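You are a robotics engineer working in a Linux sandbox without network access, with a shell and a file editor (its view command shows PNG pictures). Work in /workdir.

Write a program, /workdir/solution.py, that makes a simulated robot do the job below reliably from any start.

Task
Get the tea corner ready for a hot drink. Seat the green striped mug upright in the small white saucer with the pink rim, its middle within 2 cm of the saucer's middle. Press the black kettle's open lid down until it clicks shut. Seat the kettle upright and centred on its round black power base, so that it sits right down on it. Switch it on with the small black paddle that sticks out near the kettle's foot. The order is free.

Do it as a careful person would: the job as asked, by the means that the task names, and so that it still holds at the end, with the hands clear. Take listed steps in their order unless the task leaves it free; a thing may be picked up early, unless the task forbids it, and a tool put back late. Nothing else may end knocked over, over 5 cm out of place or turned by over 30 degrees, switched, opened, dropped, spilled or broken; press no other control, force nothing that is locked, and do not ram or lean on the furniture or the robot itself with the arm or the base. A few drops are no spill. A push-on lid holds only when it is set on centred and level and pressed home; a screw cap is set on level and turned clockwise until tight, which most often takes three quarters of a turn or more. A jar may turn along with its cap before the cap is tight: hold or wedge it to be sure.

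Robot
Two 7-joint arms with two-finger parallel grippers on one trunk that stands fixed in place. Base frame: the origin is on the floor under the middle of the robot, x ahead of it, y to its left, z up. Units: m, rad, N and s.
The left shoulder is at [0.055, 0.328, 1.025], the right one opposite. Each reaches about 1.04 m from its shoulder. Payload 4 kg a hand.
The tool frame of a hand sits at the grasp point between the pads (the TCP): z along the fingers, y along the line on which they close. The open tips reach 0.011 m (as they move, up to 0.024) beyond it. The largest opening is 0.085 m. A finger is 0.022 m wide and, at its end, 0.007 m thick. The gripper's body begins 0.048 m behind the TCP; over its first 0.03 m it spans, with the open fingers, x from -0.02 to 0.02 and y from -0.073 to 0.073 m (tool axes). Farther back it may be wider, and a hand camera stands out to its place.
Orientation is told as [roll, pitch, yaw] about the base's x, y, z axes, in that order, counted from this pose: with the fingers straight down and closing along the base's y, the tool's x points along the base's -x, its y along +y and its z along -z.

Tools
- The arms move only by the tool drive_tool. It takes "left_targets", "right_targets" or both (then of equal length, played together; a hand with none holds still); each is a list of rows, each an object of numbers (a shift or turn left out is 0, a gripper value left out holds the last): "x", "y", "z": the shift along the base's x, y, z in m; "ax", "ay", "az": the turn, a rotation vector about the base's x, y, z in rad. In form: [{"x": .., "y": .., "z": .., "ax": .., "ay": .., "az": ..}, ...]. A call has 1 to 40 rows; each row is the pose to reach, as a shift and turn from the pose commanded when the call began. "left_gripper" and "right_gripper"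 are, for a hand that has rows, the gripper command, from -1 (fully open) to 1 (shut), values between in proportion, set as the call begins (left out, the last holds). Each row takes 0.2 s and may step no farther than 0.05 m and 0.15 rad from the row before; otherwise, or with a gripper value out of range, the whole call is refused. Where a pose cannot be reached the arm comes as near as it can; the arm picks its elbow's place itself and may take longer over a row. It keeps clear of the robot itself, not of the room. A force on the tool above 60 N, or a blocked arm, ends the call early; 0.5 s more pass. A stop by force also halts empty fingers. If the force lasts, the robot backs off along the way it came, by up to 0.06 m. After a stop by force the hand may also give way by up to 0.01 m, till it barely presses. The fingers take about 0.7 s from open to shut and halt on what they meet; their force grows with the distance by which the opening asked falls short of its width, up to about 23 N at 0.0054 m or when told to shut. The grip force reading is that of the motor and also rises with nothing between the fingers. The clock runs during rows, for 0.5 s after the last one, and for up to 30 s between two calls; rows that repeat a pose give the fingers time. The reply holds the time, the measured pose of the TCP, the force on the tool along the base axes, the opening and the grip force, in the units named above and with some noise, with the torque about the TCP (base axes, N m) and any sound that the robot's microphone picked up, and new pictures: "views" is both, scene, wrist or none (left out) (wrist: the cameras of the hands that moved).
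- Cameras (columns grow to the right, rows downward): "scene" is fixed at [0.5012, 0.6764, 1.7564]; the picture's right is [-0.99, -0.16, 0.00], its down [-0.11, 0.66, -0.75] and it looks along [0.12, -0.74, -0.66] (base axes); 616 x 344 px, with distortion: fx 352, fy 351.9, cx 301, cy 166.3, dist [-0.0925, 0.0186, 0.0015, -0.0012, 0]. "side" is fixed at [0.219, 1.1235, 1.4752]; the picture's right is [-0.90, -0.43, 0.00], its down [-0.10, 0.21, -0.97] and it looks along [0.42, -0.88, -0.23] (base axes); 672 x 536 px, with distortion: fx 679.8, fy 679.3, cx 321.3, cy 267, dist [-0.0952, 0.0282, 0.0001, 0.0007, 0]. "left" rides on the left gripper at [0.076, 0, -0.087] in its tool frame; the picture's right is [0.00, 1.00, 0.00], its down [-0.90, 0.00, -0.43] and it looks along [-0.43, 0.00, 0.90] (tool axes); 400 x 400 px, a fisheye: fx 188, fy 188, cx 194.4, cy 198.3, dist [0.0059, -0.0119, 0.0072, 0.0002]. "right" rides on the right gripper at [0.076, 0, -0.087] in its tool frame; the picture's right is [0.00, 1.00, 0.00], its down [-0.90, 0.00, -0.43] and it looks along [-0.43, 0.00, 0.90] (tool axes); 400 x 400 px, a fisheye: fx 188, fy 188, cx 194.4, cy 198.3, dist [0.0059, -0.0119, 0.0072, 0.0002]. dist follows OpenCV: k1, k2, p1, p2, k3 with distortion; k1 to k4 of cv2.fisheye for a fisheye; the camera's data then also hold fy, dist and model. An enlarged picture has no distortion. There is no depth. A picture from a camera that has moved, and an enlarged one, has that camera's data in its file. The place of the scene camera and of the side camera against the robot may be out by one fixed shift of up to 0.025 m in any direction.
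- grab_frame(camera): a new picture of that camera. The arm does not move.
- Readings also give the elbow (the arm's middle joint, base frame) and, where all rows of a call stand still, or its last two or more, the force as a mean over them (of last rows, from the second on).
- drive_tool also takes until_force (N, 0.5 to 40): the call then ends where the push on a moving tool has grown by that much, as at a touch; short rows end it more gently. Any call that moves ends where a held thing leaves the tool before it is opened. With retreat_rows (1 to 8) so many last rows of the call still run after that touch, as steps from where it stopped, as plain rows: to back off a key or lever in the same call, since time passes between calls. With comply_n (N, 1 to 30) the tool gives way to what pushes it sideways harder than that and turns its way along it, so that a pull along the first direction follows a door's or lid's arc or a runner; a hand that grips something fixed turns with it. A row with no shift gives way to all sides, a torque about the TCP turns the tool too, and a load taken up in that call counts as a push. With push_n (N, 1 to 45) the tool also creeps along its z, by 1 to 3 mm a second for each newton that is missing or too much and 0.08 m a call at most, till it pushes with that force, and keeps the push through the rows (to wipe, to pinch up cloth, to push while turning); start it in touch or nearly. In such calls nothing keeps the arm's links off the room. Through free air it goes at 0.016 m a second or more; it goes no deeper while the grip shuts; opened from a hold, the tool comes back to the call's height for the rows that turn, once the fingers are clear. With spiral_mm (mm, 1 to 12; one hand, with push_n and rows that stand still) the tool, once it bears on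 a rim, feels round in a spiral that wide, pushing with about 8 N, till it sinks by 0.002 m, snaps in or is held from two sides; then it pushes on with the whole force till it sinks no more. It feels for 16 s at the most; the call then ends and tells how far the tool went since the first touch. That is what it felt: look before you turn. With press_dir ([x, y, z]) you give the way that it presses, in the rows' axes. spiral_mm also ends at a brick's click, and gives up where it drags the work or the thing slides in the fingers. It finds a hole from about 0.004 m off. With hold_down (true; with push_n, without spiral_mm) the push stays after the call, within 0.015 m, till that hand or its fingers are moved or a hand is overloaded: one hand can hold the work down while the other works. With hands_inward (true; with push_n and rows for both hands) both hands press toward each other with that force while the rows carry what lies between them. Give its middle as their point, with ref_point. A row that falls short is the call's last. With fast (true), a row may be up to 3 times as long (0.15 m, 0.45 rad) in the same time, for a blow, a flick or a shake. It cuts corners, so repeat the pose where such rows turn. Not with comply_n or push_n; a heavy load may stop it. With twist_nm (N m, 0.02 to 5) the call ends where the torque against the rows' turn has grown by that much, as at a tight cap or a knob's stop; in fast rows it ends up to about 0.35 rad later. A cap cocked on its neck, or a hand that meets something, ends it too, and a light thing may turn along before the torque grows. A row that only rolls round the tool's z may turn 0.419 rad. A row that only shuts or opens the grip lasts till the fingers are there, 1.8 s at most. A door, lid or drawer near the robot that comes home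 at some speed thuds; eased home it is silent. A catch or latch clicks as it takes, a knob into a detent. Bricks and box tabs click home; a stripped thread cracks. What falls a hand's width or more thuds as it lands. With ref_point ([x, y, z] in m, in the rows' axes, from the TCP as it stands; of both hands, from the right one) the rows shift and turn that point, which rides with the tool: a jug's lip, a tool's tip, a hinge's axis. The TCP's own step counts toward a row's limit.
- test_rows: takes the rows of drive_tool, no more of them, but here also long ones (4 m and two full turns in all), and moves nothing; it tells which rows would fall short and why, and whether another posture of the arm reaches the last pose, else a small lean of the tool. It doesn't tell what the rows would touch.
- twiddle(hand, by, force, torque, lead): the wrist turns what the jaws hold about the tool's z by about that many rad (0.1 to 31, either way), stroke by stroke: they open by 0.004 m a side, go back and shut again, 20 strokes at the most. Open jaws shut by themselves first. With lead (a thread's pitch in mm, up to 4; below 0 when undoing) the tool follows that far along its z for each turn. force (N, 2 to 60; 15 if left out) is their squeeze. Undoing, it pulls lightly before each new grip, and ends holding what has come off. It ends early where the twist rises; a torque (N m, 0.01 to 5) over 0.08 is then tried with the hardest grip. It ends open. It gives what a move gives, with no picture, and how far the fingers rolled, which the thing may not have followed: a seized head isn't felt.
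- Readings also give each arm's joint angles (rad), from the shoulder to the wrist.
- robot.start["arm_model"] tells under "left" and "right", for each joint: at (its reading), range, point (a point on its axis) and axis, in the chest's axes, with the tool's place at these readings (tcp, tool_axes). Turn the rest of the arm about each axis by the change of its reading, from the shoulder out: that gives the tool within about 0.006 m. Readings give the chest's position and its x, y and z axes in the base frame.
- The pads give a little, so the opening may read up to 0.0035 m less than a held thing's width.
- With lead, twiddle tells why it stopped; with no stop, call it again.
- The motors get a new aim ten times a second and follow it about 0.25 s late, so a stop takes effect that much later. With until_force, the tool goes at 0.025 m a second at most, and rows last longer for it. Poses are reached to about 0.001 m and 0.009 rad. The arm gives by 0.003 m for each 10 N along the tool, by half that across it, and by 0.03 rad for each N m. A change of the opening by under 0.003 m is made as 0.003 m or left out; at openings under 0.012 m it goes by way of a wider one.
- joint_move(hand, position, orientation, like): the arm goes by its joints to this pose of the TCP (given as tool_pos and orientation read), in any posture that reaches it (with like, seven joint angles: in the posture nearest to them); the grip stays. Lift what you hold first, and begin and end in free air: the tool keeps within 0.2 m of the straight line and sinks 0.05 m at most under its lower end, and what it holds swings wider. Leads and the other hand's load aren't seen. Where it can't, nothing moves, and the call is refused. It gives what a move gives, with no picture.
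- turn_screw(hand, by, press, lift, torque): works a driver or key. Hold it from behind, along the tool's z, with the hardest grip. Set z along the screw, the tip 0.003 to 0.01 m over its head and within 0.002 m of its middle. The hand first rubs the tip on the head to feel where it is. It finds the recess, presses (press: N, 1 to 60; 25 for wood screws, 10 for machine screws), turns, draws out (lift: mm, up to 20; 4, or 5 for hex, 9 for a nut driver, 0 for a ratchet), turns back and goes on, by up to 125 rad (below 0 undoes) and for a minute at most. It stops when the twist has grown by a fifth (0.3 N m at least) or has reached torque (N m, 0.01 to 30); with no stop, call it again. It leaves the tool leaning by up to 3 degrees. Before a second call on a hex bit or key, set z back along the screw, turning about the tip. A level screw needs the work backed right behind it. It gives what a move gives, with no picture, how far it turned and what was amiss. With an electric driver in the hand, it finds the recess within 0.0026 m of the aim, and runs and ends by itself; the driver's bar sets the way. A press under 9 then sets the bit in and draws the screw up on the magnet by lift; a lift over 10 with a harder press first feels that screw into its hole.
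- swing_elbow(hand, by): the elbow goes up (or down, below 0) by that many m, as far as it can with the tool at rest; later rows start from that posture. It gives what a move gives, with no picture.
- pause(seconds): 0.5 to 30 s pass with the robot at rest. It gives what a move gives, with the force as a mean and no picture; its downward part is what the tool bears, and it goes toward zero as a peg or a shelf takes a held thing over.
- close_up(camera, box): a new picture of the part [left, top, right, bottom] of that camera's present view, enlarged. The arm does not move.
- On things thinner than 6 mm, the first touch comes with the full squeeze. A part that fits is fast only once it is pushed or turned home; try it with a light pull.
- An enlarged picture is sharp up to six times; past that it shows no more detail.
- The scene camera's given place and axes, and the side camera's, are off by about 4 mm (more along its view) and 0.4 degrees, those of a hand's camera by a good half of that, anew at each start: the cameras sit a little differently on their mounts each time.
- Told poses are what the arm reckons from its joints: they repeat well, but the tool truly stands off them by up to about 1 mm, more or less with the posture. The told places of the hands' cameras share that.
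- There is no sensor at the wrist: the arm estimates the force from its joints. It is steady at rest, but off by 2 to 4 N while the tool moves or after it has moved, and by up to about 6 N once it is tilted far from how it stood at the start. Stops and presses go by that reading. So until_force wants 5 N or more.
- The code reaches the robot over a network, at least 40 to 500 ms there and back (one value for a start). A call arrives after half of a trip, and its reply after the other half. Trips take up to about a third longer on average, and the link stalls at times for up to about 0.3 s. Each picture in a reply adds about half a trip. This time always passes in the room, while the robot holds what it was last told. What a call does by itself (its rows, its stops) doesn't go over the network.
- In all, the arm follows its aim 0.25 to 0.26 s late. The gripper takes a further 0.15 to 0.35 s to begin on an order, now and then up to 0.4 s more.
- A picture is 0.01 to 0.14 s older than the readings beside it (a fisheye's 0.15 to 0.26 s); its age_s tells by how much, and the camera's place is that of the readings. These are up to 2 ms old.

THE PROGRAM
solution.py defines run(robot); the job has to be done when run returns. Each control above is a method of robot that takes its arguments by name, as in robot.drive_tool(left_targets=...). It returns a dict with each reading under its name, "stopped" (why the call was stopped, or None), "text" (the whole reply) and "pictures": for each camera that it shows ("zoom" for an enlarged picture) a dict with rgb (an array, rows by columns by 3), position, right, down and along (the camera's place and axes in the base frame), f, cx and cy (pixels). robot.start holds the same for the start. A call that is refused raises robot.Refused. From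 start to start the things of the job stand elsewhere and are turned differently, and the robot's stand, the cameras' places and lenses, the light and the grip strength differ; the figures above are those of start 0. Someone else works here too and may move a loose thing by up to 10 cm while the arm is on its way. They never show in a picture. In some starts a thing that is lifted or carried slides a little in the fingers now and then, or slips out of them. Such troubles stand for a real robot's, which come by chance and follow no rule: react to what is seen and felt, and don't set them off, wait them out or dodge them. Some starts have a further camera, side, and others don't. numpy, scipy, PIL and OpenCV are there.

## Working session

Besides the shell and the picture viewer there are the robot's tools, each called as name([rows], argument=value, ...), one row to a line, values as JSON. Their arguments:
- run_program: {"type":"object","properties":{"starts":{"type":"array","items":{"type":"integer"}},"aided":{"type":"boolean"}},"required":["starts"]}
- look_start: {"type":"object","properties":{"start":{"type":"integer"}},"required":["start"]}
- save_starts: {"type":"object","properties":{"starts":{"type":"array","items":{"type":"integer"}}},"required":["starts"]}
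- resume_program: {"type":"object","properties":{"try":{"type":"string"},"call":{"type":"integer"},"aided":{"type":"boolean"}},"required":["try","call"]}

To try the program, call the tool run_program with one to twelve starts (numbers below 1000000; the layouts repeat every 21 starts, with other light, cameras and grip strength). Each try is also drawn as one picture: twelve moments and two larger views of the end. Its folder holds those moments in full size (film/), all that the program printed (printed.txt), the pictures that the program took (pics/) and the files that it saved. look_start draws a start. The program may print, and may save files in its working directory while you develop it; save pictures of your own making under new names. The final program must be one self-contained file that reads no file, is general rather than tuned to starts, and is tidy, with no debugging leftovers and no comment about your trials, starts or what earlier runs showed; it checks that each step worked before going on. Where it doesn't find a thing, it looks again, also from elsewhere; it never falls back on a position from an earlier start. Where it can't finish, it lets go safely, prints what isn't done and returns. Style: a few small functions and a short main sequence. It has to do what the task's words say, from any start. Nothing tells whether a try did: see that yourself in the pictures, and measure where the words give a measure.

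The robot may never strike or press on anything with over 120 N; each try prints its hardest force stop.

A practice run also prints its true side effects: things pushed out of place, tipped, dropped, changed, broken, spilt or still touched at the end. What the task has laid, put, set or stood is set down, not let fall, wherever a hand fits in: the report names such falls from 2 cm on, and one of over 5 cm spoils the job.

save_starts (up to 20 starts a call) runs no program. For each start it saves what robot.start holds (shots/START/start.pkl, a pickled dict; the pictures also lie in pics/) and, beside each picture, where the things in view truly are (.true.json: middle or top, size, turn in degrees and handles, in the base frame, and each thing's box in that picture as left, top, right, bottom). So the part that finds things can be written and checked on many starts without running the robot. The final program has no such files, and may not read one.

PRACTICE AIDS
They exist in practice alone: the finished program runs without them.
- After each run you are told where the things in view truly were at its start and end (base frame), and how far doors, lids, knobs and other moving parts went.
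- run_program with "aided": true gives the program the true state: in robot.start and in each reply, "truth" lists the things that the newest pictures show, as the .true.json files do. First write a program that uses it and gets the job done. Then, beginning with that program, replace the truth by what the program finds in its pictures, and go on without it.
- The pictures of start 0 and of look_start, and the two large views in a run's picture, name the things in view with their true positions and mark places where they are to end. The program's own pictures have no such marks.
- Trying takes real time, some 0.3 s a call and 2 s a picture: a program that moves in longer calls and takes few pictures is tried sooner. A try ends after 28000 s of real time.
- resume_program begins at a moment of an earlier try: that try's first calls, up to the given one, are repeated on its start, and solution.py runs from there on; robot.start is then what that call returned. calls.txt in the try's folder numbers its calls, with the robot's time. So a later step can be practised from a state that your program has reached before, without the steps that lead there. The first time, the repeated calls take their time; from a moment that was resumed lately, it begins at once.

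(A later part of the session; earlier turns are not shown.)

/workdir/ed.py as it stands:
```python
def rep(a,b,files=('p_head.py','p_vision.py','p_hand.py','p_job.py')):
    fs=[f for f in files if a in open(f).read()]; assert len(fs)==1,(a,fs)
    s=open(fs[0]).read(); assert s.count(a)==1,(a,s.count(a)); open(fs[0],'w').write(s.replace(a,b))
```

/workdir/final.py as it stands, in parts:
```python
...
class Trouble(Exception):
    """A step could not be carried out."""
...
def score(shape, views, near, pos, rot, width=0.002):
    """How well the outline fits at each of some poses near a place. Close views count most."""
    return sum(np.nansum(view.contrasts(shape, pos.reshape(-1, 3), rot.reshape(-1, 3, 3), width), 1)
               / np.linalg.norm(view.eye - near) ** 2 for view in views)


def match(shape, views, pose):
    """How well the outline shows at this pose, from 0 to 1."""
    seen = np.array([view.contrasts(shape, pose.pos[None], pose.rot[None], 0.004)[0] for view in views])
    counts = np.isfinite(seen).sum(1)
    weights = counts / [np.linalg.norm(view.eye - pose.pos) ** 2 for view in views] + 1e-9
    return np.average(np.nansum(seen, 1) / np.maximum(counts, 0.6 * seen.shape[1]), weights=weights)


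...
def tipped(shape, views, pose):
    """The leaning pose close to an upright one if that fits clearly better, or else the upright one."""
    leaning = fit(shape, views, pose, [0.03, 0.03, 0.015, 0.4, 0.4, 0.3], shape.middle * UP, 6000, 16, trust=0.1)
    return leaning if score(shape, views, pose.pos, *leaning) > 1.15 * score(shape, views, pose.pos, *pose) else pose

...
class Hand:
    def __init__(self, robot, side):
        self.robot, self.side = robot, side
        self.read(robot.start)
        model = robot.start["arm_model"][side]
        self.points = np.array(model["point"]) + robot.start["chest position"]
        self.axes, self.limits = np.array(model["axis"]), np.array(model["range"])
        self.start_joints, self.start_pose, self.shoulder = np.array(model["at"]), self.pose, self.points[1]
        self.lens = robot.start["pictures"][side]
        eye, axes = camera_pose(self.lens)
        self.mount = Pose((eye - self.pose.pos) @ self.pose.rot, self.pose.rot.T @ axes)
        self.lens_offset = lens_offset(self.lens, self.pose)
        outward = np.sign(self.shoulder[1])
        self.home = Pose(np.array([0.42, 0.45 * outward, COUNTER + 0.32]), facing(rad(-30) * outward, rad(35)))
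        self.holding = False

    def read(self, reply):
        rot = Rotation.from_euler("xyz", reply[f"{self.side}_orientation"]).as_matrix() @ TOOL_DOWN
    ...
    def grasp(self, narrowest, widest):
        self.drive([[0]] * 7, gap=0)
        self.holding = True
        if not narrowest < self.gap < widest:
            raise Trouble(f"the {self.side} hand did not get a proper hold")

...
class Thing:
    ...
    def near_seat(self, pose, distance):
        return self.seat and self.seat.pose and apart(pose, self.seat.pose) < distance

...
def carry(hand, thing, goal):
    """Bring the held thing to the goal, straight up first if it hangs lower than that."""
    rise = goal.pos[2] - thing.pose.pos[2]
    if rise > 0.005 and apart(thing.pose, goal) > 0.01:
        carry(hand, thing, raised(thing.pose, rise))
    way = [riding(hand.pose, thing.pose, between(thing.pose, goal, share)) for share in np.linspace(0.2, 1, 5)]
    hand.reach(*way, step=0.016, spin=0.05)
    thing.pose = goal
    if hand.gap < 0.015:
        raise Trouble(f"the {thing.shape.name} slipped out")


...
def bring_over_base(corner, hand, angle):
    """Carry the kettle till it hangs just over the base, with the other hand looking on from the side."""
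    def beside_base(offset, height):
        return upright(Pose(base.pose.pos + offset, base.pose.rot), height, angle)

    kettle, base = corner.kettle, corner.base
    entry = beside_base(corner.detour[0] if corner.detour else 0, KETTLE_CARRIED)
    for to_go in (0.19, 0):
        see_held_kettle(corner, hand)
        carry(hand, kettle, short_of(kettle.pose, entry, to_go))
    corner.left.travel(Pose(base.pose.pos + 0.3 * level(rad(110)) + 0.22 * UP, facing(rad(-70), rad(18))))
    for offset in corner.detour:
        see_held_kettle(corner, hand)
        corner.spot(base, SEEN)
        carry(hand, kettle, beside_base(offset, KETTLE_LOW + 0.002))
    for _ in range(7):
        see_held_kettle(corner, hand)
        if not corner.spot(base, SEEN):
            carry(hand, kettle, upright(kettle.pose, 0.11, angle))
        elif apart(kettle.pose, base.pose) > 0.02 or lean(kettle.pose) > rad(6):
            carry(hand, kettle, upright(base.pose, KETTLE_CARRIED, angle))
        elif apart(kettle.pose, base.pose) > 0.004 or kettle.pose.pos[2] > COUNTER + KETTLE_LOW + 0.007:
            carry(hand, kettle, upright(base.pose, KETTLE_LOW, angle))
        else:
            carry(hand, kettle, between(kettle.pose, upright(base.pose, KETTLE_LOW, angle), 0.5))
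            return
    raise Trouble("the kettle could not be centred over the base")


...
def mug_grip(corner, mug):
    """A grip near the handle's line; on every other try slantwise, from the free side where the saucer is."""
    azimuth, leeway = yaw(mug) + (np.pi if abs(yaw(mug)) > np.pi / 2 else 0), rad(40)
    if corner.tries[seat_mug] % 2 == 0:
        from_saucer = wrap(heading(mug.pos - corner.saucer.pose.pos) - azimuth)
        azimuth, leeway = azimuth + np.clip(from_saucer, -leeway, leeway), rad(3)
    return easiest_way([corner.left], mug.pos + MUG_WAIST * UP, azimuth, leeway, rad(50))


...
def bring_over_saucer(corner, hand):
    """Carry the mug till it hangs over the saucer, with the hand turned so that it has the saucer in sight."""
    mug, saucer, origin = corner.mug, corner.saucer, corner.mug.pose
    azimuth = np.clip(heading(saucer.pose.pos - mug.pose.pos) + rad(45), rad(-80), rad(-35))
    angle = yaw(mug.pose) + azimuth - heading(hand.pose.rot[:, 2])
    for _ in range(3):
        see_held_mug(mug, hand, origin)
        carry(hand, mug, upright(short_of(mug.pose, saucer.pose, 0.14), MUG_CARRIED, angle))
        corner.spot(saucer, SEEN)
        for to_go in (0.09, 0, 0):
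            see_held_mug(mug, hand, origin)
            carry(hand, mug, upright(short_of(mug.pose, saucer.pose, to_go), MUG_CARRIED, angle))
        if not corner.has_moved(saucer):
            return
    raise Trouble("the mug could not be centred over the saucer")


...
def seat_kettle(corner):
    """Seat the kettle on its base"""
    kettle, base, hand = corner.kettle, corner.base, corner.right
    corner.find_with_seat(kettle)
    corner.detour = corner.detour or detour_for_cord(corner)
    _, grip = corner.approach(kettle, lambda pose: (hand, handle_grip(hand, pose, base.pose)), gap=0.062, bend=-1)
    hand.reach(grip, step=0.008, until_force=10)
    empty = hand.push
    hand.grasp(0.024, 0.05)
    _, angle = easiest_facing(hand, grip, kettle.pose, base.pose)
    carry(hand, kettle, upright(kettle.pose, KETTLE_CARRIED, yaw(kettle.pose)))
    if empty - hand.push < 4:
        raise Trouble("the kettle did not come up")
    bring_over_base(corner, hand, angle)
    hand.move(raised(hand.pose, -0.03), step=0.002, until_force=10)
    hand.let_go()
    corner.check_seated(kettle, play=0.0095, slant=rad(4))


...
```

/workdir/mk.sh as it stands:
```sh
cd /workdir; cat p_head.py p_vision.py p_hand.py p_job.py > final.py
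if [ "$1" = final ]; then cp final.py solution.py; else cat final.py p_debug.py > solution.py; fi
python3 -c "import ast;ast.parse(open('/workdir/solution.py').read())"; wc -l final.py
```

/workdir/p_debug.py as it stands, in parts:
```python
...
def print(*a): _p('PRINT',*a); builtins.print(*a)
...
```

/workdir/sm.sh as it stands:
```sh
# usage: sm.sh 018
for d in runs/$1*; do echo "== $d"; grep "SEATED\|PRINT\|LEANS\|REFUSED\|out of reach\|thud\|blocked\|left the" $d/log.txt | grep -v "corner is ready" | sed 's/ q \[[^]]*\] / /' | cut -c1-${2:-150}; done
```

resume_program(try="027_start128", call=67, aided=true)

```text
start 128: the program ran to its end; ended at 122 s after 2 calls; force stops 0; side effects: kettle base was pushed out of place; kettle is still touched; picture: runs/029_start128/film.png
truly, at the start (base frame, m): green mug middle [0.641, 0.311, 0.993], turned 180.0 degrees; rose saucer middle [0.853, 0.232, 0.955], turned -128.0 degrees; kettle lid middle [0.747, -0.023, 1.209], turned to 81.9 degrees (shut 0.0, open 82.0); kettle middle [0.769, -0.021, 1.047], turned -175.0 degrees; kettle base top [0.814, -0.31, 0.962], turned -11.0 degrees; kettle switch middle [0.736, 0.07, 0.967], turned to -0.0 degrees (shut 0.0, open 14.0)
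truly, at the end (base frame, m): green mug middle [0.641, 0.311, 0.993], turned 180.0 degrees; rose saucer middle [0.853, 0.232, 0.955], turned -128.0 degrees; kettle lid middle [0.717, -0.159, 1.162], turned to -0.0 degrees (shut 0.0, open 82.0); kettle middle [0.749, -0.208, 1.07], turned -112.0 degrees; kettle base top [0.829, -0.372, 0.962], turned -15.0 degrees; kettle switch middle [0.694, -0.221, 0.958], turned to -0.0 degrees (shut 0.0, open 14.0); kettle base middle [0.829, -0.372, 0.956], turned 55.0 degrees; box of green tea middle [1.005, -0.235, 0.971], turned -100.0 degrees; tea box lid middle [1.033, -0.36, 1.063], turned to -0.0 degrees (shut 0.0, open 92.0); kettle cord middle [0.984, -0.464, 1.024]; lid middle [1.03, -0.125, 1.118], turned 145.0 degrees; egg cup drawer middle [0.739, -0.323, 0.756], slid to 0.0 (shut 0.0, open 0.35); wooden tea box middle [1.035, -0.36, 1.003], turned -180.0 degrees; coffee jar middle [1.03, -0.125, 1.04], turned 145.0 degrees; steel tray middle [1.035, -0.245, 0.955], turned -180.0 degrees; pull-out table middle [0.806, 0.02, 0.902], slid to 0.0 (shut 0.0, open 0.34)
truly, parts that move: kettle lid turns from 0 (shut) to 82 (open) degrees: 81.9 at the start, -0 to 81.9 on the way, -0 at the end; kettle switch turns from 0 (shut) to 14 (open) degrees: -0 at the start, -0 to -0 on the way, -0 at the end; pull-out table slides from 0 (shut) to 340 (open) mm: 0 at the start, 0 to 0 on the way, 0 at the end; tea box lid turns from 0 (shut) to 92 (open) degrees: -0 at the start, -0 to -0 on the way, -0 at the end; egg cup drawer slides from 0 (shut) to 350 (open) mm: 0 at the start, 0 to 0 on the way, 0 at the end; odds drawer slides from 0 (shut) to 350 (open) mm: 0 at the start, 0 to 0 on the way, 0 at the end
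 'left_orientation', 'left_ft_force', 'left_ft_torque', 'left_finger_gap', 'left_grasp_force', 'left_joint angles', 'left_elbow', 'right_tool_pos', 'right_orientation', 'right_ft_force', 'right_ft_torque', 'right_finger_gap', 'right_grasp_force', 'right_joint angles', 'right_elbow', "right joints allow a turn about the tool's z of", 'chest position', 'chest axes', 'truth', 'pictures', 'arm_model']
scene {'name': 'kettle lid', 'centre': [0.717, -0.158, 1.162], 'handles': [[0.713, -0.138, 1.182]], 'moves': 'turns', 'axis': [0.83, -0.31, 0.46], 'pivot': [0.695, -0.209, 1.167], 'now': -0.0, 'shut_open': [0.0, 82.0]}
scene {'name': 'kettle', 'centre': [0.749, -0.207, 1.07], 'size': [0.205, 0.148, 0.205], 'yaw': -113.0, 'tilt': 28, 'foot_top_z': [0.937, 1.203], 'handles': [[0.71, -0.283, 1.092]]}
scene {'name': 'kettle base', 'top': [0.829, -0.372, 0.962], 'size': [0.02, 0.02], 'yaw': -15.0}
scene {'name': 'kettle switch', 'centre': [0.694, -0.221, 0.958], 'handles': [[0.688, -0.221, 0.96]], 'moves': 'turns', 'axis': [0.08, -0.95, 0.3], 'pivot': [0.73, -0.213, 0.972], 'now': -0.0, 'shut_open': [0.0, 14.0]}
scene {'name': 'kettle base', 'centre': [0.829, -0.372, 0.956], 'size': [0.172, 0.172, 0.023], 'yaw': 55.0, 'tilt': 0, 'foot_top_z': [0.945, 0.968]}
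scene {'name': 'kettle cord', 'centre': [0.984, -0.464, 1.024], 'corners': [[1.063, -0.578, 1.058], [1.107, -0.573, 1.214], [0.824, -0.259, 0.948], [0.803, -0.272, 0.95]], 'top_z': 1.25}
left {'name': 'kettle lid', 'centre': [0.717, -0.159, 1.162], 'handles': [[0.713, -0.138, 1.182]], 'moves': 'turns', 'axis': [0.83, -0.31, 0.46], 'pivot': [0.695, -0.21, 1.167], 'now': -0.0, 'shut_open': [0.0, 82.0]}
left {'name': 'kettle', 'centre': [0.749, -0.207, 1.07], 'size': [0.205, 0.148, 0.205], 'yaw': -112.0, 'tilt': 28, 'foot_top_z': [0.937, 1.203], 'handles': [[0.71, -0.284, 1.091]]}
left {'name': 'kettle base', 'top': [0.829, -0.372, 0.962], 'size': [0.02, 0.02], 'yaw': -15.0}
left {'name': 'kettle switch', 'centre': [0.694, -0.221, 0.958], 'handles': [[0.688, -0.221, 0.96]], 'moves': 'turns', 'axis': [0.08, -0.95, 0.3], 'pivot': [0.73, -0.213, 0.972], 'now': -0.0, 'shut_open': [0.0, 14.0]}
left {'name': 'kettle base', 'centre': [0.829, -0.372, 0.956], 'size': [0.172, 0.172, 0.023], 'yaw': 55.0, 'tilt': 0, 'foot_top_z': [0.945, 0.968]}
left {'name': 'kettle cord', 'centre': [0.984, -0.464, 1.024], 'corners': [[1.063, -0.578, 1.058], [1.107, -0.573, 1.214], [0.824, -0.259, 0.948], [0.803, -0.272, 0.95]], 'top_z': 1.25}
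```

```bash
cd /workdir && cat > solution.py <<'E'
import numpy as np
def show(robot,out):
    r=robot.grab_frame(camera='scene')
    T={t['name']+('_top' if 'top' in t else ''):t for t in r['truth']}
    k=T['kettle']
    print(r['t'],'tcp',r['right_tool_pos'],'F',r['right_ft_force'],'gap',r['right_finger_gap'],'| K',k['centre'],k['yaw'],k['tilt'],k['foot_top_z'],'| B',T['kettle base_top']['top'],file=out,flush=True)
def run(robot):
    out=open('log.txt','w')
    show(robot,out)
    d=np.array([0.011,-0.159,0.005])/8
    for i in range(8):
        robot.drive_tool(right_targets=[dict(x=d[0]*s,y=d[1]*s,z=d[2]*s,az=rz*s) for rz in [-np.radians(15)/8] for s in(.5,1)])
        show(robot,out)
E
```

```text
(no output)
```

resume_program(try="027_start128", call=66, aided=true)

```text
start 128: the program crashed; ended at 117 s after 1 calls; force stops 0; side effects: kettle is still touched; picture: runs/030_start128/film.png
truly, at the start (base frame, m): green mug middle [0.641, 0.311, 0.993], turned 180.0 degrees; rose saucer middle [0.853, 0.232, 0.955], turned -128.0 degrees; kettle lid middle [0.747, -0.023, 1.209], turned to 81.9 degrees (shut 0.0, open 82.0); kettle middle [0.769, -0.021, 1.047], turned -175.0 degrees; kettle base top [0.814, -0.31, 0.962], turned -11.0 degrees; kettle switch middle [0.736, 0.07, 0.967], turned to -0.0 degrees (shut 0.0, open 14.0)
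truly, at the end (base frame, m): green mug middle [0.641, 0.311, 0.993], turned 180.0 degrees; rose saucer middle [0.853, 0.232, 0.955], turned -128.0 degrees; kettle lid middle [0.793, -0.121, 1.199], turned to -0.0 degrees (shut 0.0, open 82.0); kettle middle [0.771, -0.12, 1.092], turned 175.0 degrees; kettle base top [0.814, -0.31, 0.962], turned -11.0 degrees; kettle switch middle [0.757, -0.026, 1.01], turned to 0.0 degrees (shut 0.0, open 14.0); pull-out table middle [0.806, 0.02, 0.902], slid to 0.0 (shut 0.0, open 0.34); kettle base middle [0.814, -0.31, 0.956], turned 59.0 degrees; lid middle [1.03, -0.125, 1.118], turned 145.0 degrees; coffee jar middle [1.03, -0.125, 1.04], turned 145.0 degrees; box of green tea middle [1.005, -0.235, 0.971], turned -100.0 degrees; steel tray middle [1.035, -0.245, 0.955], turned -180.0 degrees; biscuit tin lid middle [1.03, 0.1, 1.076], turned 180.0 degrees; egg cup drawer middle [0.739, -0.323, 0.756], slid to 0.0 (shut 0.0, open 0.35); kettle cord middle [0.974, -0.412, 1.027]; biscuit tin middle [1.03, 0.1, 1.004], turned -180.0 degrees
truly, parts that move: kettle lid turns from 0 (shut) to 82 (open) degrees: 81.9 at the start, -0 to 81.9 on the way, -0 at the end; kettle switch turns from 0 (shut) to 14 (open) degrees: -0 at the start, -0 to -0 on the way, 0 at the end; pull-out table slides from 0 (shut) to 340 (open) mm: 0 at the start, 0 to 0 on the way, 0 at the end; tea box lid turns from 0 (shut) to 92 (open) degrees: -0 at the start, -0 to -0 on the way, -0 at the end; egg cup drawer slides from 0 (shut) to 350 (open) mm: 0 at the start, 0 to 0 on the way, 0 at the end; odds drawer slides from 0 (shut) to 350 (open) mm: 0 at the start, 0 to 0 on the way, 0 at the end
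Traceback (most recent call last):
  File "solution.py", line 9, in run
    show(robot,out)
    ~~~~^^^^^^^^^^^
  File "solution.py", line 6, in show
    print(r['t'],'tcp',r['right_tool_pos'],'F',r['right_ft_force'],'gap',r['right_finger_gap'],'| K',k['centre'],k['yaw'],k['tilt'],k['foot_top_z'],'| B',T['kettle base_top']['top'],file=out,flush=True)
          ~^^^^^
KeyError: 't'
```

```bash
cd /workdir && cat runs/030_start128/log.txt
```

```text
(no output)
```

```bash
cd /workdir && cat > solution.py <<'E'
import numpy as np
def show(robot,out,m):
    r=robot.grab_frame(camera='scene')
    T={t['name']+('_top' if 'top' in t else ''):t for t in r['truth']}
    k=T['kettle']
    print(m.get('t'),'tcp',m.get('right_tool_pos'),'F',m.get('right_ft_force'),'gap',m.get('right_finger_gap'),'| K',k['centre'],k['yaw'],k['tilt'],k['foot_top_z'],'| B',T.get('kettle base_top',{}).get('top'),file=out,flush=True)
def run(robot):
    out=open('log.txt','w')
    show(robot,out,robot.start)
    d=np.array([0.011,-0.159,0.005])/8
    for i in range(8):
        m=robot.drive_tool(right_targets=[dict(x=d[0]*s,y=d[1]*s,z=d[2]*s,az=rz*s) for rz in [-np.radians(15)/8] for s in(.5,1)])
        show(robot,out,m)
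E
```

```text
(no output)
```

resume_program(try="027_start128", call=66, aided=true)

```text
start 128: the program ran to its end; ended at 129 s after 17 calls; force stops 0; side effects: kettle base was pushed out of place; kettle is still touched; picture: runs/031_start128/film.png
truly, at the start (base frame, m): green mug middle [0.641, 0.311, 0.993], turned 180.0 degrees; rose saucer middle [0.853, 0.232, 0.955], turned -128.0 degrees; kettle lid middle [0.747, -0.023, 1.209], turned to 81.9 degrees (shut 0.0, open 82.0); kettle middle [0.769, -0.021, 1.047], turned -175.0 degrees; kettle base top [0.814, -0.31, 0.962], turned -11.0 degrees; kettle switch middle [0.736, 0.07, 0.967], turned to -0.0 degrees (shut 0.0, open 14.0)
truly, at the end (base frame, m): green mug middle [0.641, 0.311, 0.993], turned 180.0 degrees; rose saucer middle [0.853, 0.232, 0.955], turned -128.0 degrees; kettle lid middle [0.805, -0.291, 1.177], turned to -0.0 degrees (shut 0.0, open 82.0); kettle middle [0.778, -0.289, 1.071], turned 171.0 degrees; kettle switch middle [0.768, -0.195, 0.989], turned to 0.0 degrees (shut 0.0, open 14.0); kettle base middle [0.818, -0.398, 0.956], turned 63.0 degrees; box of green tea middle [1.005, -0.235, 0.971], turned -100.0 degrees; tea box lid middle [1.033, -0.36, 1.063], turned to -0.0 degrees (shut 0.0, open 92.0); kettle cord middle [0.992, -0.46, 1.023]; lid middle [1.03, -0.125, 1.118], turned 145.0 degrees; egg cup drawer middle [0.739, -0.323, 0.756], slid to 0.0 (shut 0.0, open 0.35); wooden tea box middle [1.035, -0.36, 1.003], turned 180.0 degrees; coffee jar middle [1.03, -0.125, 1.04], turned 145.0 degrees; steel tray middle [1.035, -0.245, 0.955], turned -180.0 degrees; pull-out table middle [0.806, 0.02, 0.902], slid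 to 0.0 (shut 0.0, open 0.34); rose cup middle [0.941, -0.594, 1.148], turned 89.0 degrees
truly, parts that move: kettle lid turns from 0 (shut) to 82 (open) degrees: 81.9 at the start, -0 to 81.9 on the way, -0 at the end; kettle switch turns from 0 (shut) to 14 (open) degrees: -0 at the start, -0 to -0 on the way, 0 at the end; pull-out table slides from 0 (shut) to 340 (open) mm: 0 at the start, 0 to 0 on the way, 0 at the end; egg cup drawer slides from 0 (shut) to 350 (open) mm: 0 at the start, 0 to 0 on the way, 0 at the end; tea box lid turns from 0 (shut) to 92 (open) degrees: -0 at the start, -0 to -0 on the way, -0 at the end
```

```bash
cd /workdir && cat runs/031_start128/log.txt
```

```text
117.0 tcp [0.6848, -0.113, 1.1128] F [0.0, -1.9, -11.5] gap 0.0393 | K [0.771, -0.12, 1.092] 175.0 2 [0.986, 1.198] | B [0.814, -0.31, 0.962]
119.4 tcp [0.6862, -0.1324, 1.1135] F [-1.1, 1.0, -10.5] gap 0.0444 | K [0.767, -0.139, 1.065] 178.0 5 [0.952, 1.177] | B [0.814, -0.31, 0.962]
121.3 tcp [0.6871, -0.1525, 1.1147] F [-2.1, 1.7, -10.0] gap 0.0441 | K [0.769, -0.155, 1.066] 179.0 4 [0.958, 1.175] | B [0.814, -0.311, 0.962]
122.5 tcp [0.688, -0.1709, 1.1144] F [-2.2, 3.5, -8.8] gap 0.0441 | K [0.77, -0.163, 1.068] -175.0 5 [0.956, 1.179] | B [0.814, -0.311, 0.962]
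123.8 tcp [0.689, -0.1912, 1.1152] F [-0.2, 5.5, -8.3] gap 0.0435 | K [0.771, -0.174, 1.072] -171.0 7 [0.96, 1.184] | B [0.816, -0.314, 0.962]
125.0 tcp [0.6911, -0.2111, 1.117] F [-1.2, 3.1, -10.1] gap 0.0435 | K [0.774, -0.193, 1.075] -170.0 8 [0.962, 1.188] | B [0.817, -0.33, 0.962]
126.3 tcp [0.6931, -0.2318, 1.1172] F [-2.8, 3.6, -9.9] gap 0.0429 | K [0.776, -0.217, 1.075] -172.0 7 [0.963, 1.188] | B None
127.5 tcp [0.6939, -0.2512, 1.1167] F [-2.1, 2.6, -9.2] gap 0.0417 | K [0.778, -0.239, 1.076] -174.0 7 [0.962, 1.19] | B None
128.8 tcp [0.6957, -0.271, 1.118] F [-0.8, 3.1, -8.2] gap 0.0417 | K [0.78, -0.268, 1.075] -179.0 5 [0.965, 1.185] | B None
```

```bash
cd /workdir && grep -l "slipped out" runs/*/printed.txt | while read f; do echo $f; grep "slipped" $f; done; grep -h "left the\|leaves the\|left its" runs/*/log.txt | cut -c1-260 | head; echo; python3 - <<'E'
import re,glob
for f in sorted(glob.glob('runs/0[12]*/log.txt')):
    g0=None;out=[]
    for l in open(f):
        m=re.match(r'(\d+) #(\d+) r d (grasp|carry|seat_kettle|let_go) \[([^\]]*)\] F \[([^\]]*)\] gap ([\d.]+)',l)
        if m:
            g=float(m[6])
            if m[3]=='grasp': g0=g; out.append('| %.1f'%(g*1e3))
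            elif m[3]=='carry' and g0: out.append('%.1f'%(g*1e3)+('*' if abs(g-gl)>.001 else ''))
            elif m[3]=='let_go': g0=None
            gl=g
    if any('*' in o for o in out): print(f[5:-8],' '.join(out))
E
```

```text
r carry 63.8 [ 0.6247 -0.3125  1.0497] F [1.2 0.4 3.3] gap 0.0208 q [-1.1  1.1 -1.4  1.5  0.1  0.9  1.7] E [ 0.22 -0.67  1.22] miss 0.0708 ['stopped in row 25 (right hand): the held thing left the tool; the commanded pose is now the measured one']
107 #49 r d carry [ 0.63  -0.291  1.114] F [1. 1. 0.] gap 0.0000 q [-0.8  0.7 -0.6  1.5  2.2 -1.2 -0.6] ['stopped in row 13 (right hand): the held thing left the tool; the commanded pose is now the measured one']
107 PRINT Seat the kettle on its base: the right hand was held up (stopped in row 13 (right hand): the held thing left the tool; the commanded pose is now the measured one).
210 #125 l d carry [0.717 0.244 1.071] F [-4. -2.  1.] gap 0.0408 q [-0.4  0.5 -0.6  1.4 -0.1  0.6  0.6] ['stopped in row 14 (left hand): the held thing left the tool; the commanded pose is now the measured one']
210 PRINT Seat the mug in the saucer: the left hand was held up (stopped in row 14 (left hand): the held thing left the tool; the commanded pose is now the measured one).

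014_start23 | 39.6 38.4* | 39.6 38.0* | 40.0 36.8*
014_start25 | 40.4 40.4 40.4 0.0*
019_start45 | 40.5 40.0 40.0 38.7* 38.7 38.7
019_start51 | 39.2 38.3 38.3 37.3* 37.3 36.7 36.7
022_start29 | 38.1 37.5 35.3* 33.3* 33.3 33.3
023_start16 | 38.2 37.4 36.3* 36.3 35.9 35.9 35.9 35.9 35.9 35.9 35.9 35.9
```

```bash
cd /workdir && python3 - <<'E'
import re,glob,numpy as np
K=[];M=[];KG=[];MG=[]
for f in sorted(glob.glob('runs/01[5-9]*/log.txt')+glob.glob('runs/02[0-8]*/log.txt')):
    for l in open(f):
        m=re.match(r'(\d+) #(\d+) ([rl]) d (grasp|carry) \[([^\]]*)\] F \[([^\]]*)\] gap ([\d.]+)',l)
        if m: {('r','grasp'):KG,('r','carry'):K,('l','grasp'):MG,('l','carry'):M}[m[3],m[4]].append((float(m[7]),f[5:-8]))
for n,a in(('kettle grasp',KG),('kettle carry',K),('mug grasp',MG),('mug carry',M)):
    a.sort(); print(n,len(a),a[:7],a[-3:])
E
```

```text
kettle grasp 45 [(0.036, '018_start50'), (0.0375, '017_start44'), (0.0376, '019_start38'), (0.0381, '022_start29'), (0.0382, '023_start16'), (0.0382, '025_start16'), (0.0382, '028_start130')] [(0.0411, '022_start100'), (0.0413, '019_start26'), (0.0416, '022_start100')]
kettle carry 290 [(0.0333, '022_start29'), (0.0333, '022_start29'), (0.0333, '022_start29'), (0.0353, '018_start50'), (0.0353, '018_start50'), (0.0353, '022_start29'), (0.0357, '018_start50')] [(0.0422, '019_start55'), (0.0422, '019_start55'), (0.0422, '019_start55')]
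mug grasp 38 [(0.0751, '017_start53'), (0.0751, '017_start56'), (0.0751, '018_start53'), (0.0751, '022_start100'), (0.0752, '017_start48'), (0.0752, '018_start46'), (0.0752, '019_start21')] [(0.0767, '022_start108'), (0.0783, '019_start51'), (0.0784, '019_start57')]
mug carry 190 [(0.0408, '019_start51'), (0.0749, '028_start130'), (0.0749, '028_start130'), (0.0749, '028_start130'), (0.0749, '028_start130'), (0.0749, '028_start130'), (0.0751, '017_start53')] [(0.0784, '019_start57'), (0.0784, '019_start57'), (0.0784, '019_start57')]
```

```bash
cd /workdir && python3 - <<'E'
from ed import rep
rep('''    return leaning if score(shape, views, pose.pos, *leaning) > 1.15 * score(shape, views, pose.pos, *pose) else pose''',
'''    sharper = score(shape, views, pose.pos, *leaning) > 1.15 * score(shape, views, pose.pos, *pose)
    return leaning if sharper and match(shape, views, leaning) > 1.07 * match(shape, views, pose) else pose''')
rep('''    if corner.tries[seat_mug] % 2 == 0:
''','''    if corner.tries[seat_mug] % 2 == 0 and not corner.mug.near_seat(mug, 0.06):
''')
rep('''        self.holding = False

    def read(''','''        self.holding, self.narrowest = False, 0.0

    def read(''')
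rep('''        self.holding = True
''','''        self.holding, self.narrowest = True, narrowest
''')
rep('''    if hand.gap < 0.015:
        raise Trouble(f"the {thing.shape.name} slipped out")''','''    if hand.gap < hand.narrowest:
        raise Trouble(f"the {thing.shape.name} slipped")''')
rep("hand.grasp(0.024, 0.05)","hand.grasp(0.028, 0.05)")
rep('''    for to_go in (0.19, 0):
''','''    for to_go in np.linspace(0.175, 0, 6):
''')
rep('''    """Carry the kettle till it hangs just over the base, with the other hand looking on from the side."""''',
'''    """Carry the kettle till it hangs just over the base, with the other hand looking on from the side.

    Near the base it goes in short stretches, so that a kettle that slides down can't push the base far.
    """''')
rep("for to_go in (0.09, 0, 0):","for to_go in (0.09, 0.06, 0.03, 0, 0):")
E
sh mk.sh; awk 'length>120' final.py
```

```text
801 final.py
```

run_program(starts=[128,130,115,51,25,16], aided=true)

```text
start 128: the program ran to its end; ended at 277 s after 182 calls; force stops 0; side effects: none; picture: runs/032_start128/film.png
truly, at the start (base frame, m): green mug middle [0.641, 0.311, 0.993], turned 180.0 degrees; rose saucer middle [0.853, 0.232, 0.955], turned -128.0 degrees; kettle lid middle [0.747, -0.023, 1.209], turned to 81.9 degrees (shut 0.0, open 82.0); kettle middle [0.769, -0.021, 1.047], turned -175.0 degrees; kettle base top [0.814, -0.31, 0.962], turned -11.0 degrees; kettle switch middle [0.736, 0.07, 0.967], turned to -0.0 degrees (shut 0.0, open 14.0)
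truly, at the end (base frame, m): green mug middle [0.837, 0.243, 1.0], turned 145.0 degrees; rose saucer middle [0.853, 0.232, 0.955], turned -129.0 degrees; kettle lid middle [0.811, -0.312, 1.17], turned to -0.0 degrees (shut 0.0, open 82.0); kettle middle [0.788, -0.303, 1.063], turned 161.0 degrees; kettle switch middle [0.794, -0.208, 0.974], turned to 14.0 degrees (shut 0.0, open 14.0)
truly, parts that move: kettle lid turns from 0 (shut) to 82 (open) degrees: 81.9 at the start, -0 to 81.9 on the way, -0 at the end; kettle switch turns from 0 (shut) to 14 (open) degrees: -0 at the start, -0 to 14 on the way, 14 at the end; pull-out table slides from 0 (shut) to 340 (open) mm: 0 at the start, 0 to 0 on the way, 0 at the end; tea box lid turns from 0 (shut) to 92 (open) degrees: -0 at the start, -0 to -0 on the way, -0 at the end; egg cup drawer slides from 0 (shut) to 350 (open) mm: 0 at the start, 0 to 0 on the way, 0 at the end; odds drawer slides from 0 (shut) to 350 (open) mm: 0 at the start, 0 to 0 on the way, 0 at the end; bread bin lid turns from 0 (shut) to 78 (open) degrees: -0 at the start, -0 to -0 on the way, -0 at the end; strip lamp switch turns from 0 (shut) to 18 (open) degrees: 0 at the start, 0 to 0 on the way, 0 at the end
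The tea corner is ready.

start 130: the program ran to its end; ended at 386 s after 246 calls; force stops 0; side effects: none; picture: runs/032_start130/film.png
truly, at the start (base frame, m): green mug middle [0.752, 0.363, 0.993], turned 180.0 degrees; rose saucer middle [0.858, 0.086, 0.955], turned -102.0 degrees; kettle lid middle [0.645, -0.109, 1.209], turned to 81.9 degrees (shut 0.0, open 82.0); kettle middle [0.667, -0.103, 1.047], turned -166.0 degrees; kettle base top [0.746, -0.345, 0.962], turned -94.0 degrees; kettle switch middle [0.62, -0.019, 0.967], turned to -0.0 degrees (shut 0.0, open 14.0); kettle base middle [0.746, -0.345, 0.956], turned -24.0 degrees
truly, at the end (base frame, m): green mug middle [0.851, 0.102, 1.0], turned 117.0 degrees; rose saucer middle [0.86, 0.085, 0.955], turned -101.0 degrees; kettle lid middle [0.743, -0.342, 1.17], turned to -0.0 degrees (shut 0.0, open 82.0); kettle middle [0.72, -0.333, 1.063], turned 160.0 degrees; kettle switch middle [0.728, -0.238, 0.974], turned to 14.0 degrees (shut 0.0, open 14.0)
truly, parts that move: kettle lid turns from 0 (shut) to 82 (open) degrees: 81.9 at the start, -0 to 81.9 on the way, -0 at the end; kettle switch turns from 0 (shut) to 14 (open) degrees: -0 at the start, -0 to 14 on the way, 14 at the end; pull-out table slides from 0 (shut) to 340 (open) mm: 0 at the start, 0 to 0 on the way, 0 at the end; egg cup drawer slides from 0 (shut) to 350 (open) mm: 0 at the start, 0 to 0 on the way, 0 at the end; odds drawer slides from 0 (shut) to 350 (open) mm: 0 at the start, 0 to 0 on the way, 0 at the end; tea box lid turns from 0 (shut) to 92 (open) degrees: -0 at the start, -0 to -0 on the way, -0 at the end; bread bin lid turns from 0 (shut) to 78 (open) degrees: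 -0 at the start, -0 to -0 on the way, -0 at the end; strip lamp switch turns from 0 (shut) to 18 (open) degrees: 0 at the start, 0 to 0 on the way, 0 at the end
Seat the mug in the saucer: the mug does not stand in the middle of the saucer.
The tea corner is ready.

start 115: the program ran to its end; ended at 317 s after 170 calls; force stops 0; side effects: none; picture: runs/032_start115/film.png
truly, at the start (base frame, m): green mug middle [0.639, 0.234, 0.993], turned 180.0 degrees; rose saucer middle [0.64, 0.066, 0.955], turned 13.0 degrees; kettle lid middle [0.589, -0.089, 1.209], turned to 81.9 degrees (shut 0.0, open 82.0); kettle middle [0.611, -0.088, 1.047], turned 179.0 degrees; kettle base top [0.672, -0.322, 0.962], turned -10.0 degrees; kettle switch middle [0.588, 0.005, 0.967], turned to -0.0 degrees (shut 0.0, open 14.0); kettle base middle [0.672, -0.322, 0.956], turned 60.0 degrees
truly, at the end (base frame, m): green mug middle [0.628, 0.08, 1.0], turned 129.0 degrees; rose saucer middle [0.64, 0.066, 0.955], turned 13.0 degrees; kettle lid middle [0.666, -0.325, 1.17], turned to -0.0 degrees (shut 0.0, open 82.0); kettle middle [0.642, -0.315, 1.063], turned 158.0 degrees; kettle base top [0.672, -0.322, 0.962], turned -10.0 degrees; kettle switch middle [0.655, -0.221, 0.974], turned to 14.0 degrees (shut 0.0, open 14.0); kettle base middle [0.672, -0.322, 0.956], turned 60.0 degrees
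truly, parts that move: kettle lid turns from 0 (shut) to 82 (open) degrees: 81.9 at the start, -0 to 81.9 on the way, -0 at the end; kettle switch turns from 0 (shut) to 14 (open) degrees: -0 at the start, -0 to 14 on the way, 14 at the end; pull-out table slides from 0 (shut) to 340 (open) mm: 0 at the start, 0 to 0 on the way, 0 at the end; egg cup drawer slides from 0 (shut) to 350 (open) mm: 0 at the start, 0 to 0 on the way, 0 at the end; odds drawer slides from 0 (shut) to 350 (open) mm: 0 at the start, 0 to 0 on the way, 0 at the end; tea box lid turns from 0 (shut) to 92 (open) degrees: -0 at the start, -0 to -0 on the way, -0 at the end
The tea corner is ready.

start 51: the program ran to its end; ended at 280 s after 180 calls; force stops 0; side effects: none; picture: runs/032_start51/film.png
truly, at the start (base frame, m): green mug middle [0.66, 0.31, 0.993], turned 180.0 degrees; rose saucer middle [0.788, 0.113, 0.955], turned 114.0 degrees; kettle lid middle [0.705, -0.12, 1.209], turned to 81.9 degrees (shut 0.0, open 82.0); kettle middle [0.723, -0.105, 1.047], turned -141.0 degrees; kettle base top [0.775, -0.478, 0.962], turned -4.0 degrees; kettle switch middle [0.645, -0.048, 0.967], turned to -0.0 degrees (shut 0.0, open 14.0)
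truly, at the end (base frame, m): green mug middle [0.773, 0.123, 1.0], turned 145.0 degrees; rose saucer middle [0.788, 0.113, 0.955], turned 114.0 degrees; kettle lid middle [0.776, -0.479, 1.17], turned to -0.0 degrees (shut 0.0, open 82.0); kettle middle [0.759, -0.498, 1.063], turned -130.0 degrees; kettle base top [0.775, -0.478, 0.962], turned -4.0 degrees; kettle switch middle [0.673, -0.458, 0.974], turned to 14.0 degrees (shut 0.0, open 14.0)
truly, parts that move: kettle lid turns from 0 (shut) to 82 (open) degrees: 81.9 at the start, -0 to 81.9 on the way, -0 at the end; kettle switch turns from 0 (shut) to 14 (open) degrees: -0 at the start, -0 to 14 on the way, 14 at the end; pull-out table slides from 0 (shut) to 340 (open) mm: 0 at the start, 0 to 0 on the way, 0 at the end; odds drawer slides from 0 (shut) to 350 (open) mm: 0 at the start, 0 to 0 on the way, 0 at the end; egg cup drawer slides from 0 (shut) to 350 (open) mm: 0 at the start, 0 to 0 on the way, 0 at the end; tea box lid turns from 0 (shut) to 92 (open) degrees: -0 at the start, -0 to -0 on the way, -0 at the end; bread bin lid turns from 0 (shut) to 78 (open) degrees: -0 at the start, -0 to -0 on the way, -0 at the end; cutlery drawer slides from 0 (shut) to 350 (open) mm: 0 at the start, 0 to 0 on the way, 0 at the end
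The tea corner is ready.

start 25: the program ran to its end; ended at 300 s after 180 calls; force stops 0; side effects: none; picture: runs/032_start25/film.png
truly, at the start (base frame, m): green mug middle [0.752, 0.363, 0.993], turned 180.0 degrees; rose saucer middle [0.858, 0.086, 0.955], turned -102.0 degrees; kettle lid middle [0.645, -0.109, 1.209], turned to 81.9 degrees (shut 0.0, open 82.0); kettle middle [0.667, -0.103, 1.047], turned -166.0 degrees; kettle base top [0.746, -0.345, 0.962], turned -94.0 degrees; kettle switch middle [0.62, -0.019, 0.967], turned to -0.0 degrees (shut 0.0, open 14.0); kettle base middle [0.746, -0.345, 0.956], turned -24.0 degrees
truly, at the end (base frame, m): green mug middle [0.843, 0.097, 1.0], turned 144.0 degrees; rose saucer middle [0.858, 0.086, 0.955], turned -102.0 degrees; kettle lid middle [0.744, -0.344, 1.17], turned to -0.0 degrees (shut 0.0, open 82.0); kettle middle [0.72, -0.336, 1.063], turned 162.0 degrees; kettle base top [0.746, -0.345, 0.962], turned -94.0 degrees; kettle switch middle [0.726, -0.241, 0.974], turned to 14.0 degrees (shut 0.0, open 14.0)
truly, parts that move: kettle lid turns from 0 (shut) to 82 (open) degrees: 81.9 at the start, -0 to 81.9 on the way, -0 at the end; kettle switch turns from 0 (shut) to 14 (open) degrees: -0 at the start, -0 to 14 on the way, 14 at the end; pull-out table slides from 0 (shut) to 340 (open) mm: 0 at the start, 0 to 0 on the way, 0 at the end; egg cup drawer slides from 0 (shut) to 350 (open) mm: 0 at the start, 0 to 0 on the way, 0 at the end; odds drawer slides from 0 (shut) to 350 (open) mm: 0 at the start, 0 to 0 on the way, 0 at the end; tea box lid turns from 0 (shut) to 92 (open) degrees: -0 at the start, -0 to -0 on the way, -0 at the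 end; bread bin lid turns from 0 (shut) to 78 (open) degrees: -0 at the start, -0 to -0 on the way, -0 at the end; cutlery drawer slides from 0 (shut) to 350 (open) mm: 0 at the start, 0 to 0 on the way, 0 at the end
The tea corner is ready.

start 16: the program ran to its end; ended at 364 s after 294 calls; force stops 0; side effects: none; picture: runs/032_start16/film.png
truly, at the start (base frame, m): green mug middle [0.794, 0.398, 0.993], turned 180.0 degrees; rose saucer middle [0.857, 0.19, 0.955], turned 30.0 degrees; kettle lid middle [0.624, -0.019, 1.209], turned to 81.9 degrees (shut 0.0, open 82.0); kettle middle [0.641, -0.004, 1.047], turned -139.0 degrees; kettle base top [0.776, -0.26, 0.962], turned 12.0 degrees; kettle switch middle [0.562, 0.051, 0.967], turned to -0.0 degrees (shut 0.0, open 14.0); kettle base middle [0.776, -0.26, 0.956], turned 82.0 degrees
truly, at the end (base frame, m): green mug middle [0.841, 0.202, 1.0], turned 145.0 degrees; rose saucer middle [0.856, 0.191, 0.955], turned 31.0 degrees; kettle lid middle [0.806, -0.263, 1.17], turned to -0.0 degrees (shut 0.0, open 82.0); kettle middle [0.789, -0.281, 1.063], turned -131.0 degrees; kettle switch middle [0.704, -0.239, 0.974], turned to 14.0 degrees (shut 0.0, open 14.0)
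truly, parts that move: kettle lid turns from 0 (shut) to 82 (open) degrees: 81.9 at the start, -0 to 81.9 on the way, -0 at the end; kettle switch turns from 0 (shut) to 14 (open) degrees: -0 at the start, -0 to 14 on the way, 14 at the end; pull-out table slides from 0 (shut) to 340 (open) mm: 0 at the start, 0 to 0 on the way, 0 at the end; odds drawer slides from 0 (shut) to 350 (open) mm: 0 at the start, 0 to 0 on the way, 0 at the end; egg cup drawer slides from 0 (shut) to 350 (open) mm: 0 at the start, 0 to 0 on the way, 0 at the end; tea box lid turns from 0 (shut) to 92 (open) degrees: -0 at the start, -0 to -0 on the way, -0 at the end; bread bin lid turns from 0 (shut) to 78 (open) degrees: -0 at the start, -0 to -0 on the way, -0 at the end; cutlery drawer slides from 0 (shut) to 350 (open) mm: 0 at the start, 0 to 0 on the way, 0 at the end
Seat the kettle on its base: the kettle does not stand in the middle of the power base.
The tea corner is ready.
```

```bash
cd /workdir && sh sm.sh 032 200; grep -n "STEP" runs/032_start130/log.txt runs/032_start16/log.txt
```

```text
== runs/032_start115
174   SEATED kettle off 5.0 lean 0.0 TRUE off 5.0 z 16.0 lean 0.0
264   SEATED mug off 0.7 lean 0.0 TRUE off 2.1 z 7.0 lean 0.0
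== runs/032_start128
152   SEATED kettle off 1.3 lean 0.0 TRUE off 2.8 z 16.0 lean 0.0
224   SEATED mug off 2.3 lean 0.0 TRUE off 1.1 z 7.0 lean 0.0
== runs/032_start130
161   SEATED kettle off 2.5 lean 0.0 TRUE off 2.4 z 16.0 lean 0.0
258   V LEANS #159 mug [0.843 0.095 0.966] yaw 145 lean 12.1 M0.66 0.70 0.26z ERR [-18.  13.  14.] [ 7. 10. -0.] tilt 2
258   SEATED mug off 22.1 lean 12.1 TRUE off 3.9 z 7.0 lean 0.0
258 PRINT Seat the mug in the saucer: the mug does not stand in the middle of the saucer.
272   V LEANS #171 mug [0.864 0.081 0.958] yaw 166 lean 3.0 M0.65 0.58z 0.74z ERR [ 2. -1.  6.] [-2. -2. 21.] tilt 2
285   V LEANS #181 mug [0.845 0.076 0.962] yaw 150 lean 10.4 M0.62 0.66 0.23z ERR [-16.  -6.  10.] [-5.  9.  5.] tilt 2
288   V LEANS #184 mug [0.861 0.088 0.957] yaw 148 lean 2.7 M0.69 0.71z 0.54z ERR [-0.  5.  5.] [ 2. -1.  3.] tilt 2
296   V LEANS #189 mug [0.866 0.083 0.955] yaw 150 lean 4.8 M0.73 0.78z 0.40z ERR [5. 1. 3.] [-1. -5.  5.] tilt 2
300   V LEANS #192 mug [0.875 0.087 0.956] yaw 149 lean 10.7 M0.79 0.81 0.57z ERR [13.  5.  4.] [  1. -11.   4.] tilt 2
314 #197 l d carry [0.872 0.087 1.044] F [ 1.  2. -1.] gap 0.0784 ['left hand out of reach, approached as far as the arm can: row 15 (row 15: joint 4 at its end (1 is at the shoulder); short by 0.003 
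335   SEATED mug off 5.5 lean 0.0 TRUE off 1.3 z 7.0 lean 0.0
== runs/032_start16
145   SEATED kettle off 9.7 lean 0.0 TRUE off 9.8 z 17.7 lean 1.6
145 PRINT Seat the kettle on its base: the kettle does not stand in the middle of the power base.
185   V LEANS #135 kettle [ 0.814 -0.268  0.966] yaw -134 lean 3.7 M0.64 0.57z 0.65 ERR [ 7. -2.  3.] [-1. -2. -2.]
244   SEATED kettle off 5.9 lean 0.0 TRUE off 4.1 z 16.0 lean 0.0
319   SEATED mug off 0.6 lean 0.0 TRUE off 1.9 z 7.0 lean 0.0
== runs/032_start25
160   SEATED kettle off 3.2 lean 0.0 TRUE off 1.6 z 16.0 lean 0.0
244   SEATED mug off 2.1 lean 0.0 TRUE off 1.9 z 7.0 lean 0.0
== runs/032_start51
154   SEATED kettle off 1.1 lean 0.0 TRUE off 3.4 z 16.0 lean 0.0
232   SEATED mug off 2.1 lean 0.0 TRUE off 2.5 z 7.0 lean 0.0
runs/032_start130/log.txt:8:20 STEP shut_lid
runs/032_start130/log.txt:34:77 STEP seat_kettle
runs/032_start130/log.txt:87:191 STEP seat_mug
runs/032_start130/log.txt:142:272 STEP seat_mug
runs/032_start130/log.txt:192:349 STEP switch_on
runs/032_start16/log.txt:8:25 STEP shut_lid
runs/032_start16/log.txt:33:69 STEP seat_kettle
runs/032_start16/log.txt:96:164 STEP seat_kettle
runs/032_start16/log.txt:163:267 STEP seat_mug
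runs/032_start16/log.txt:214:330 STEP switch_on
```

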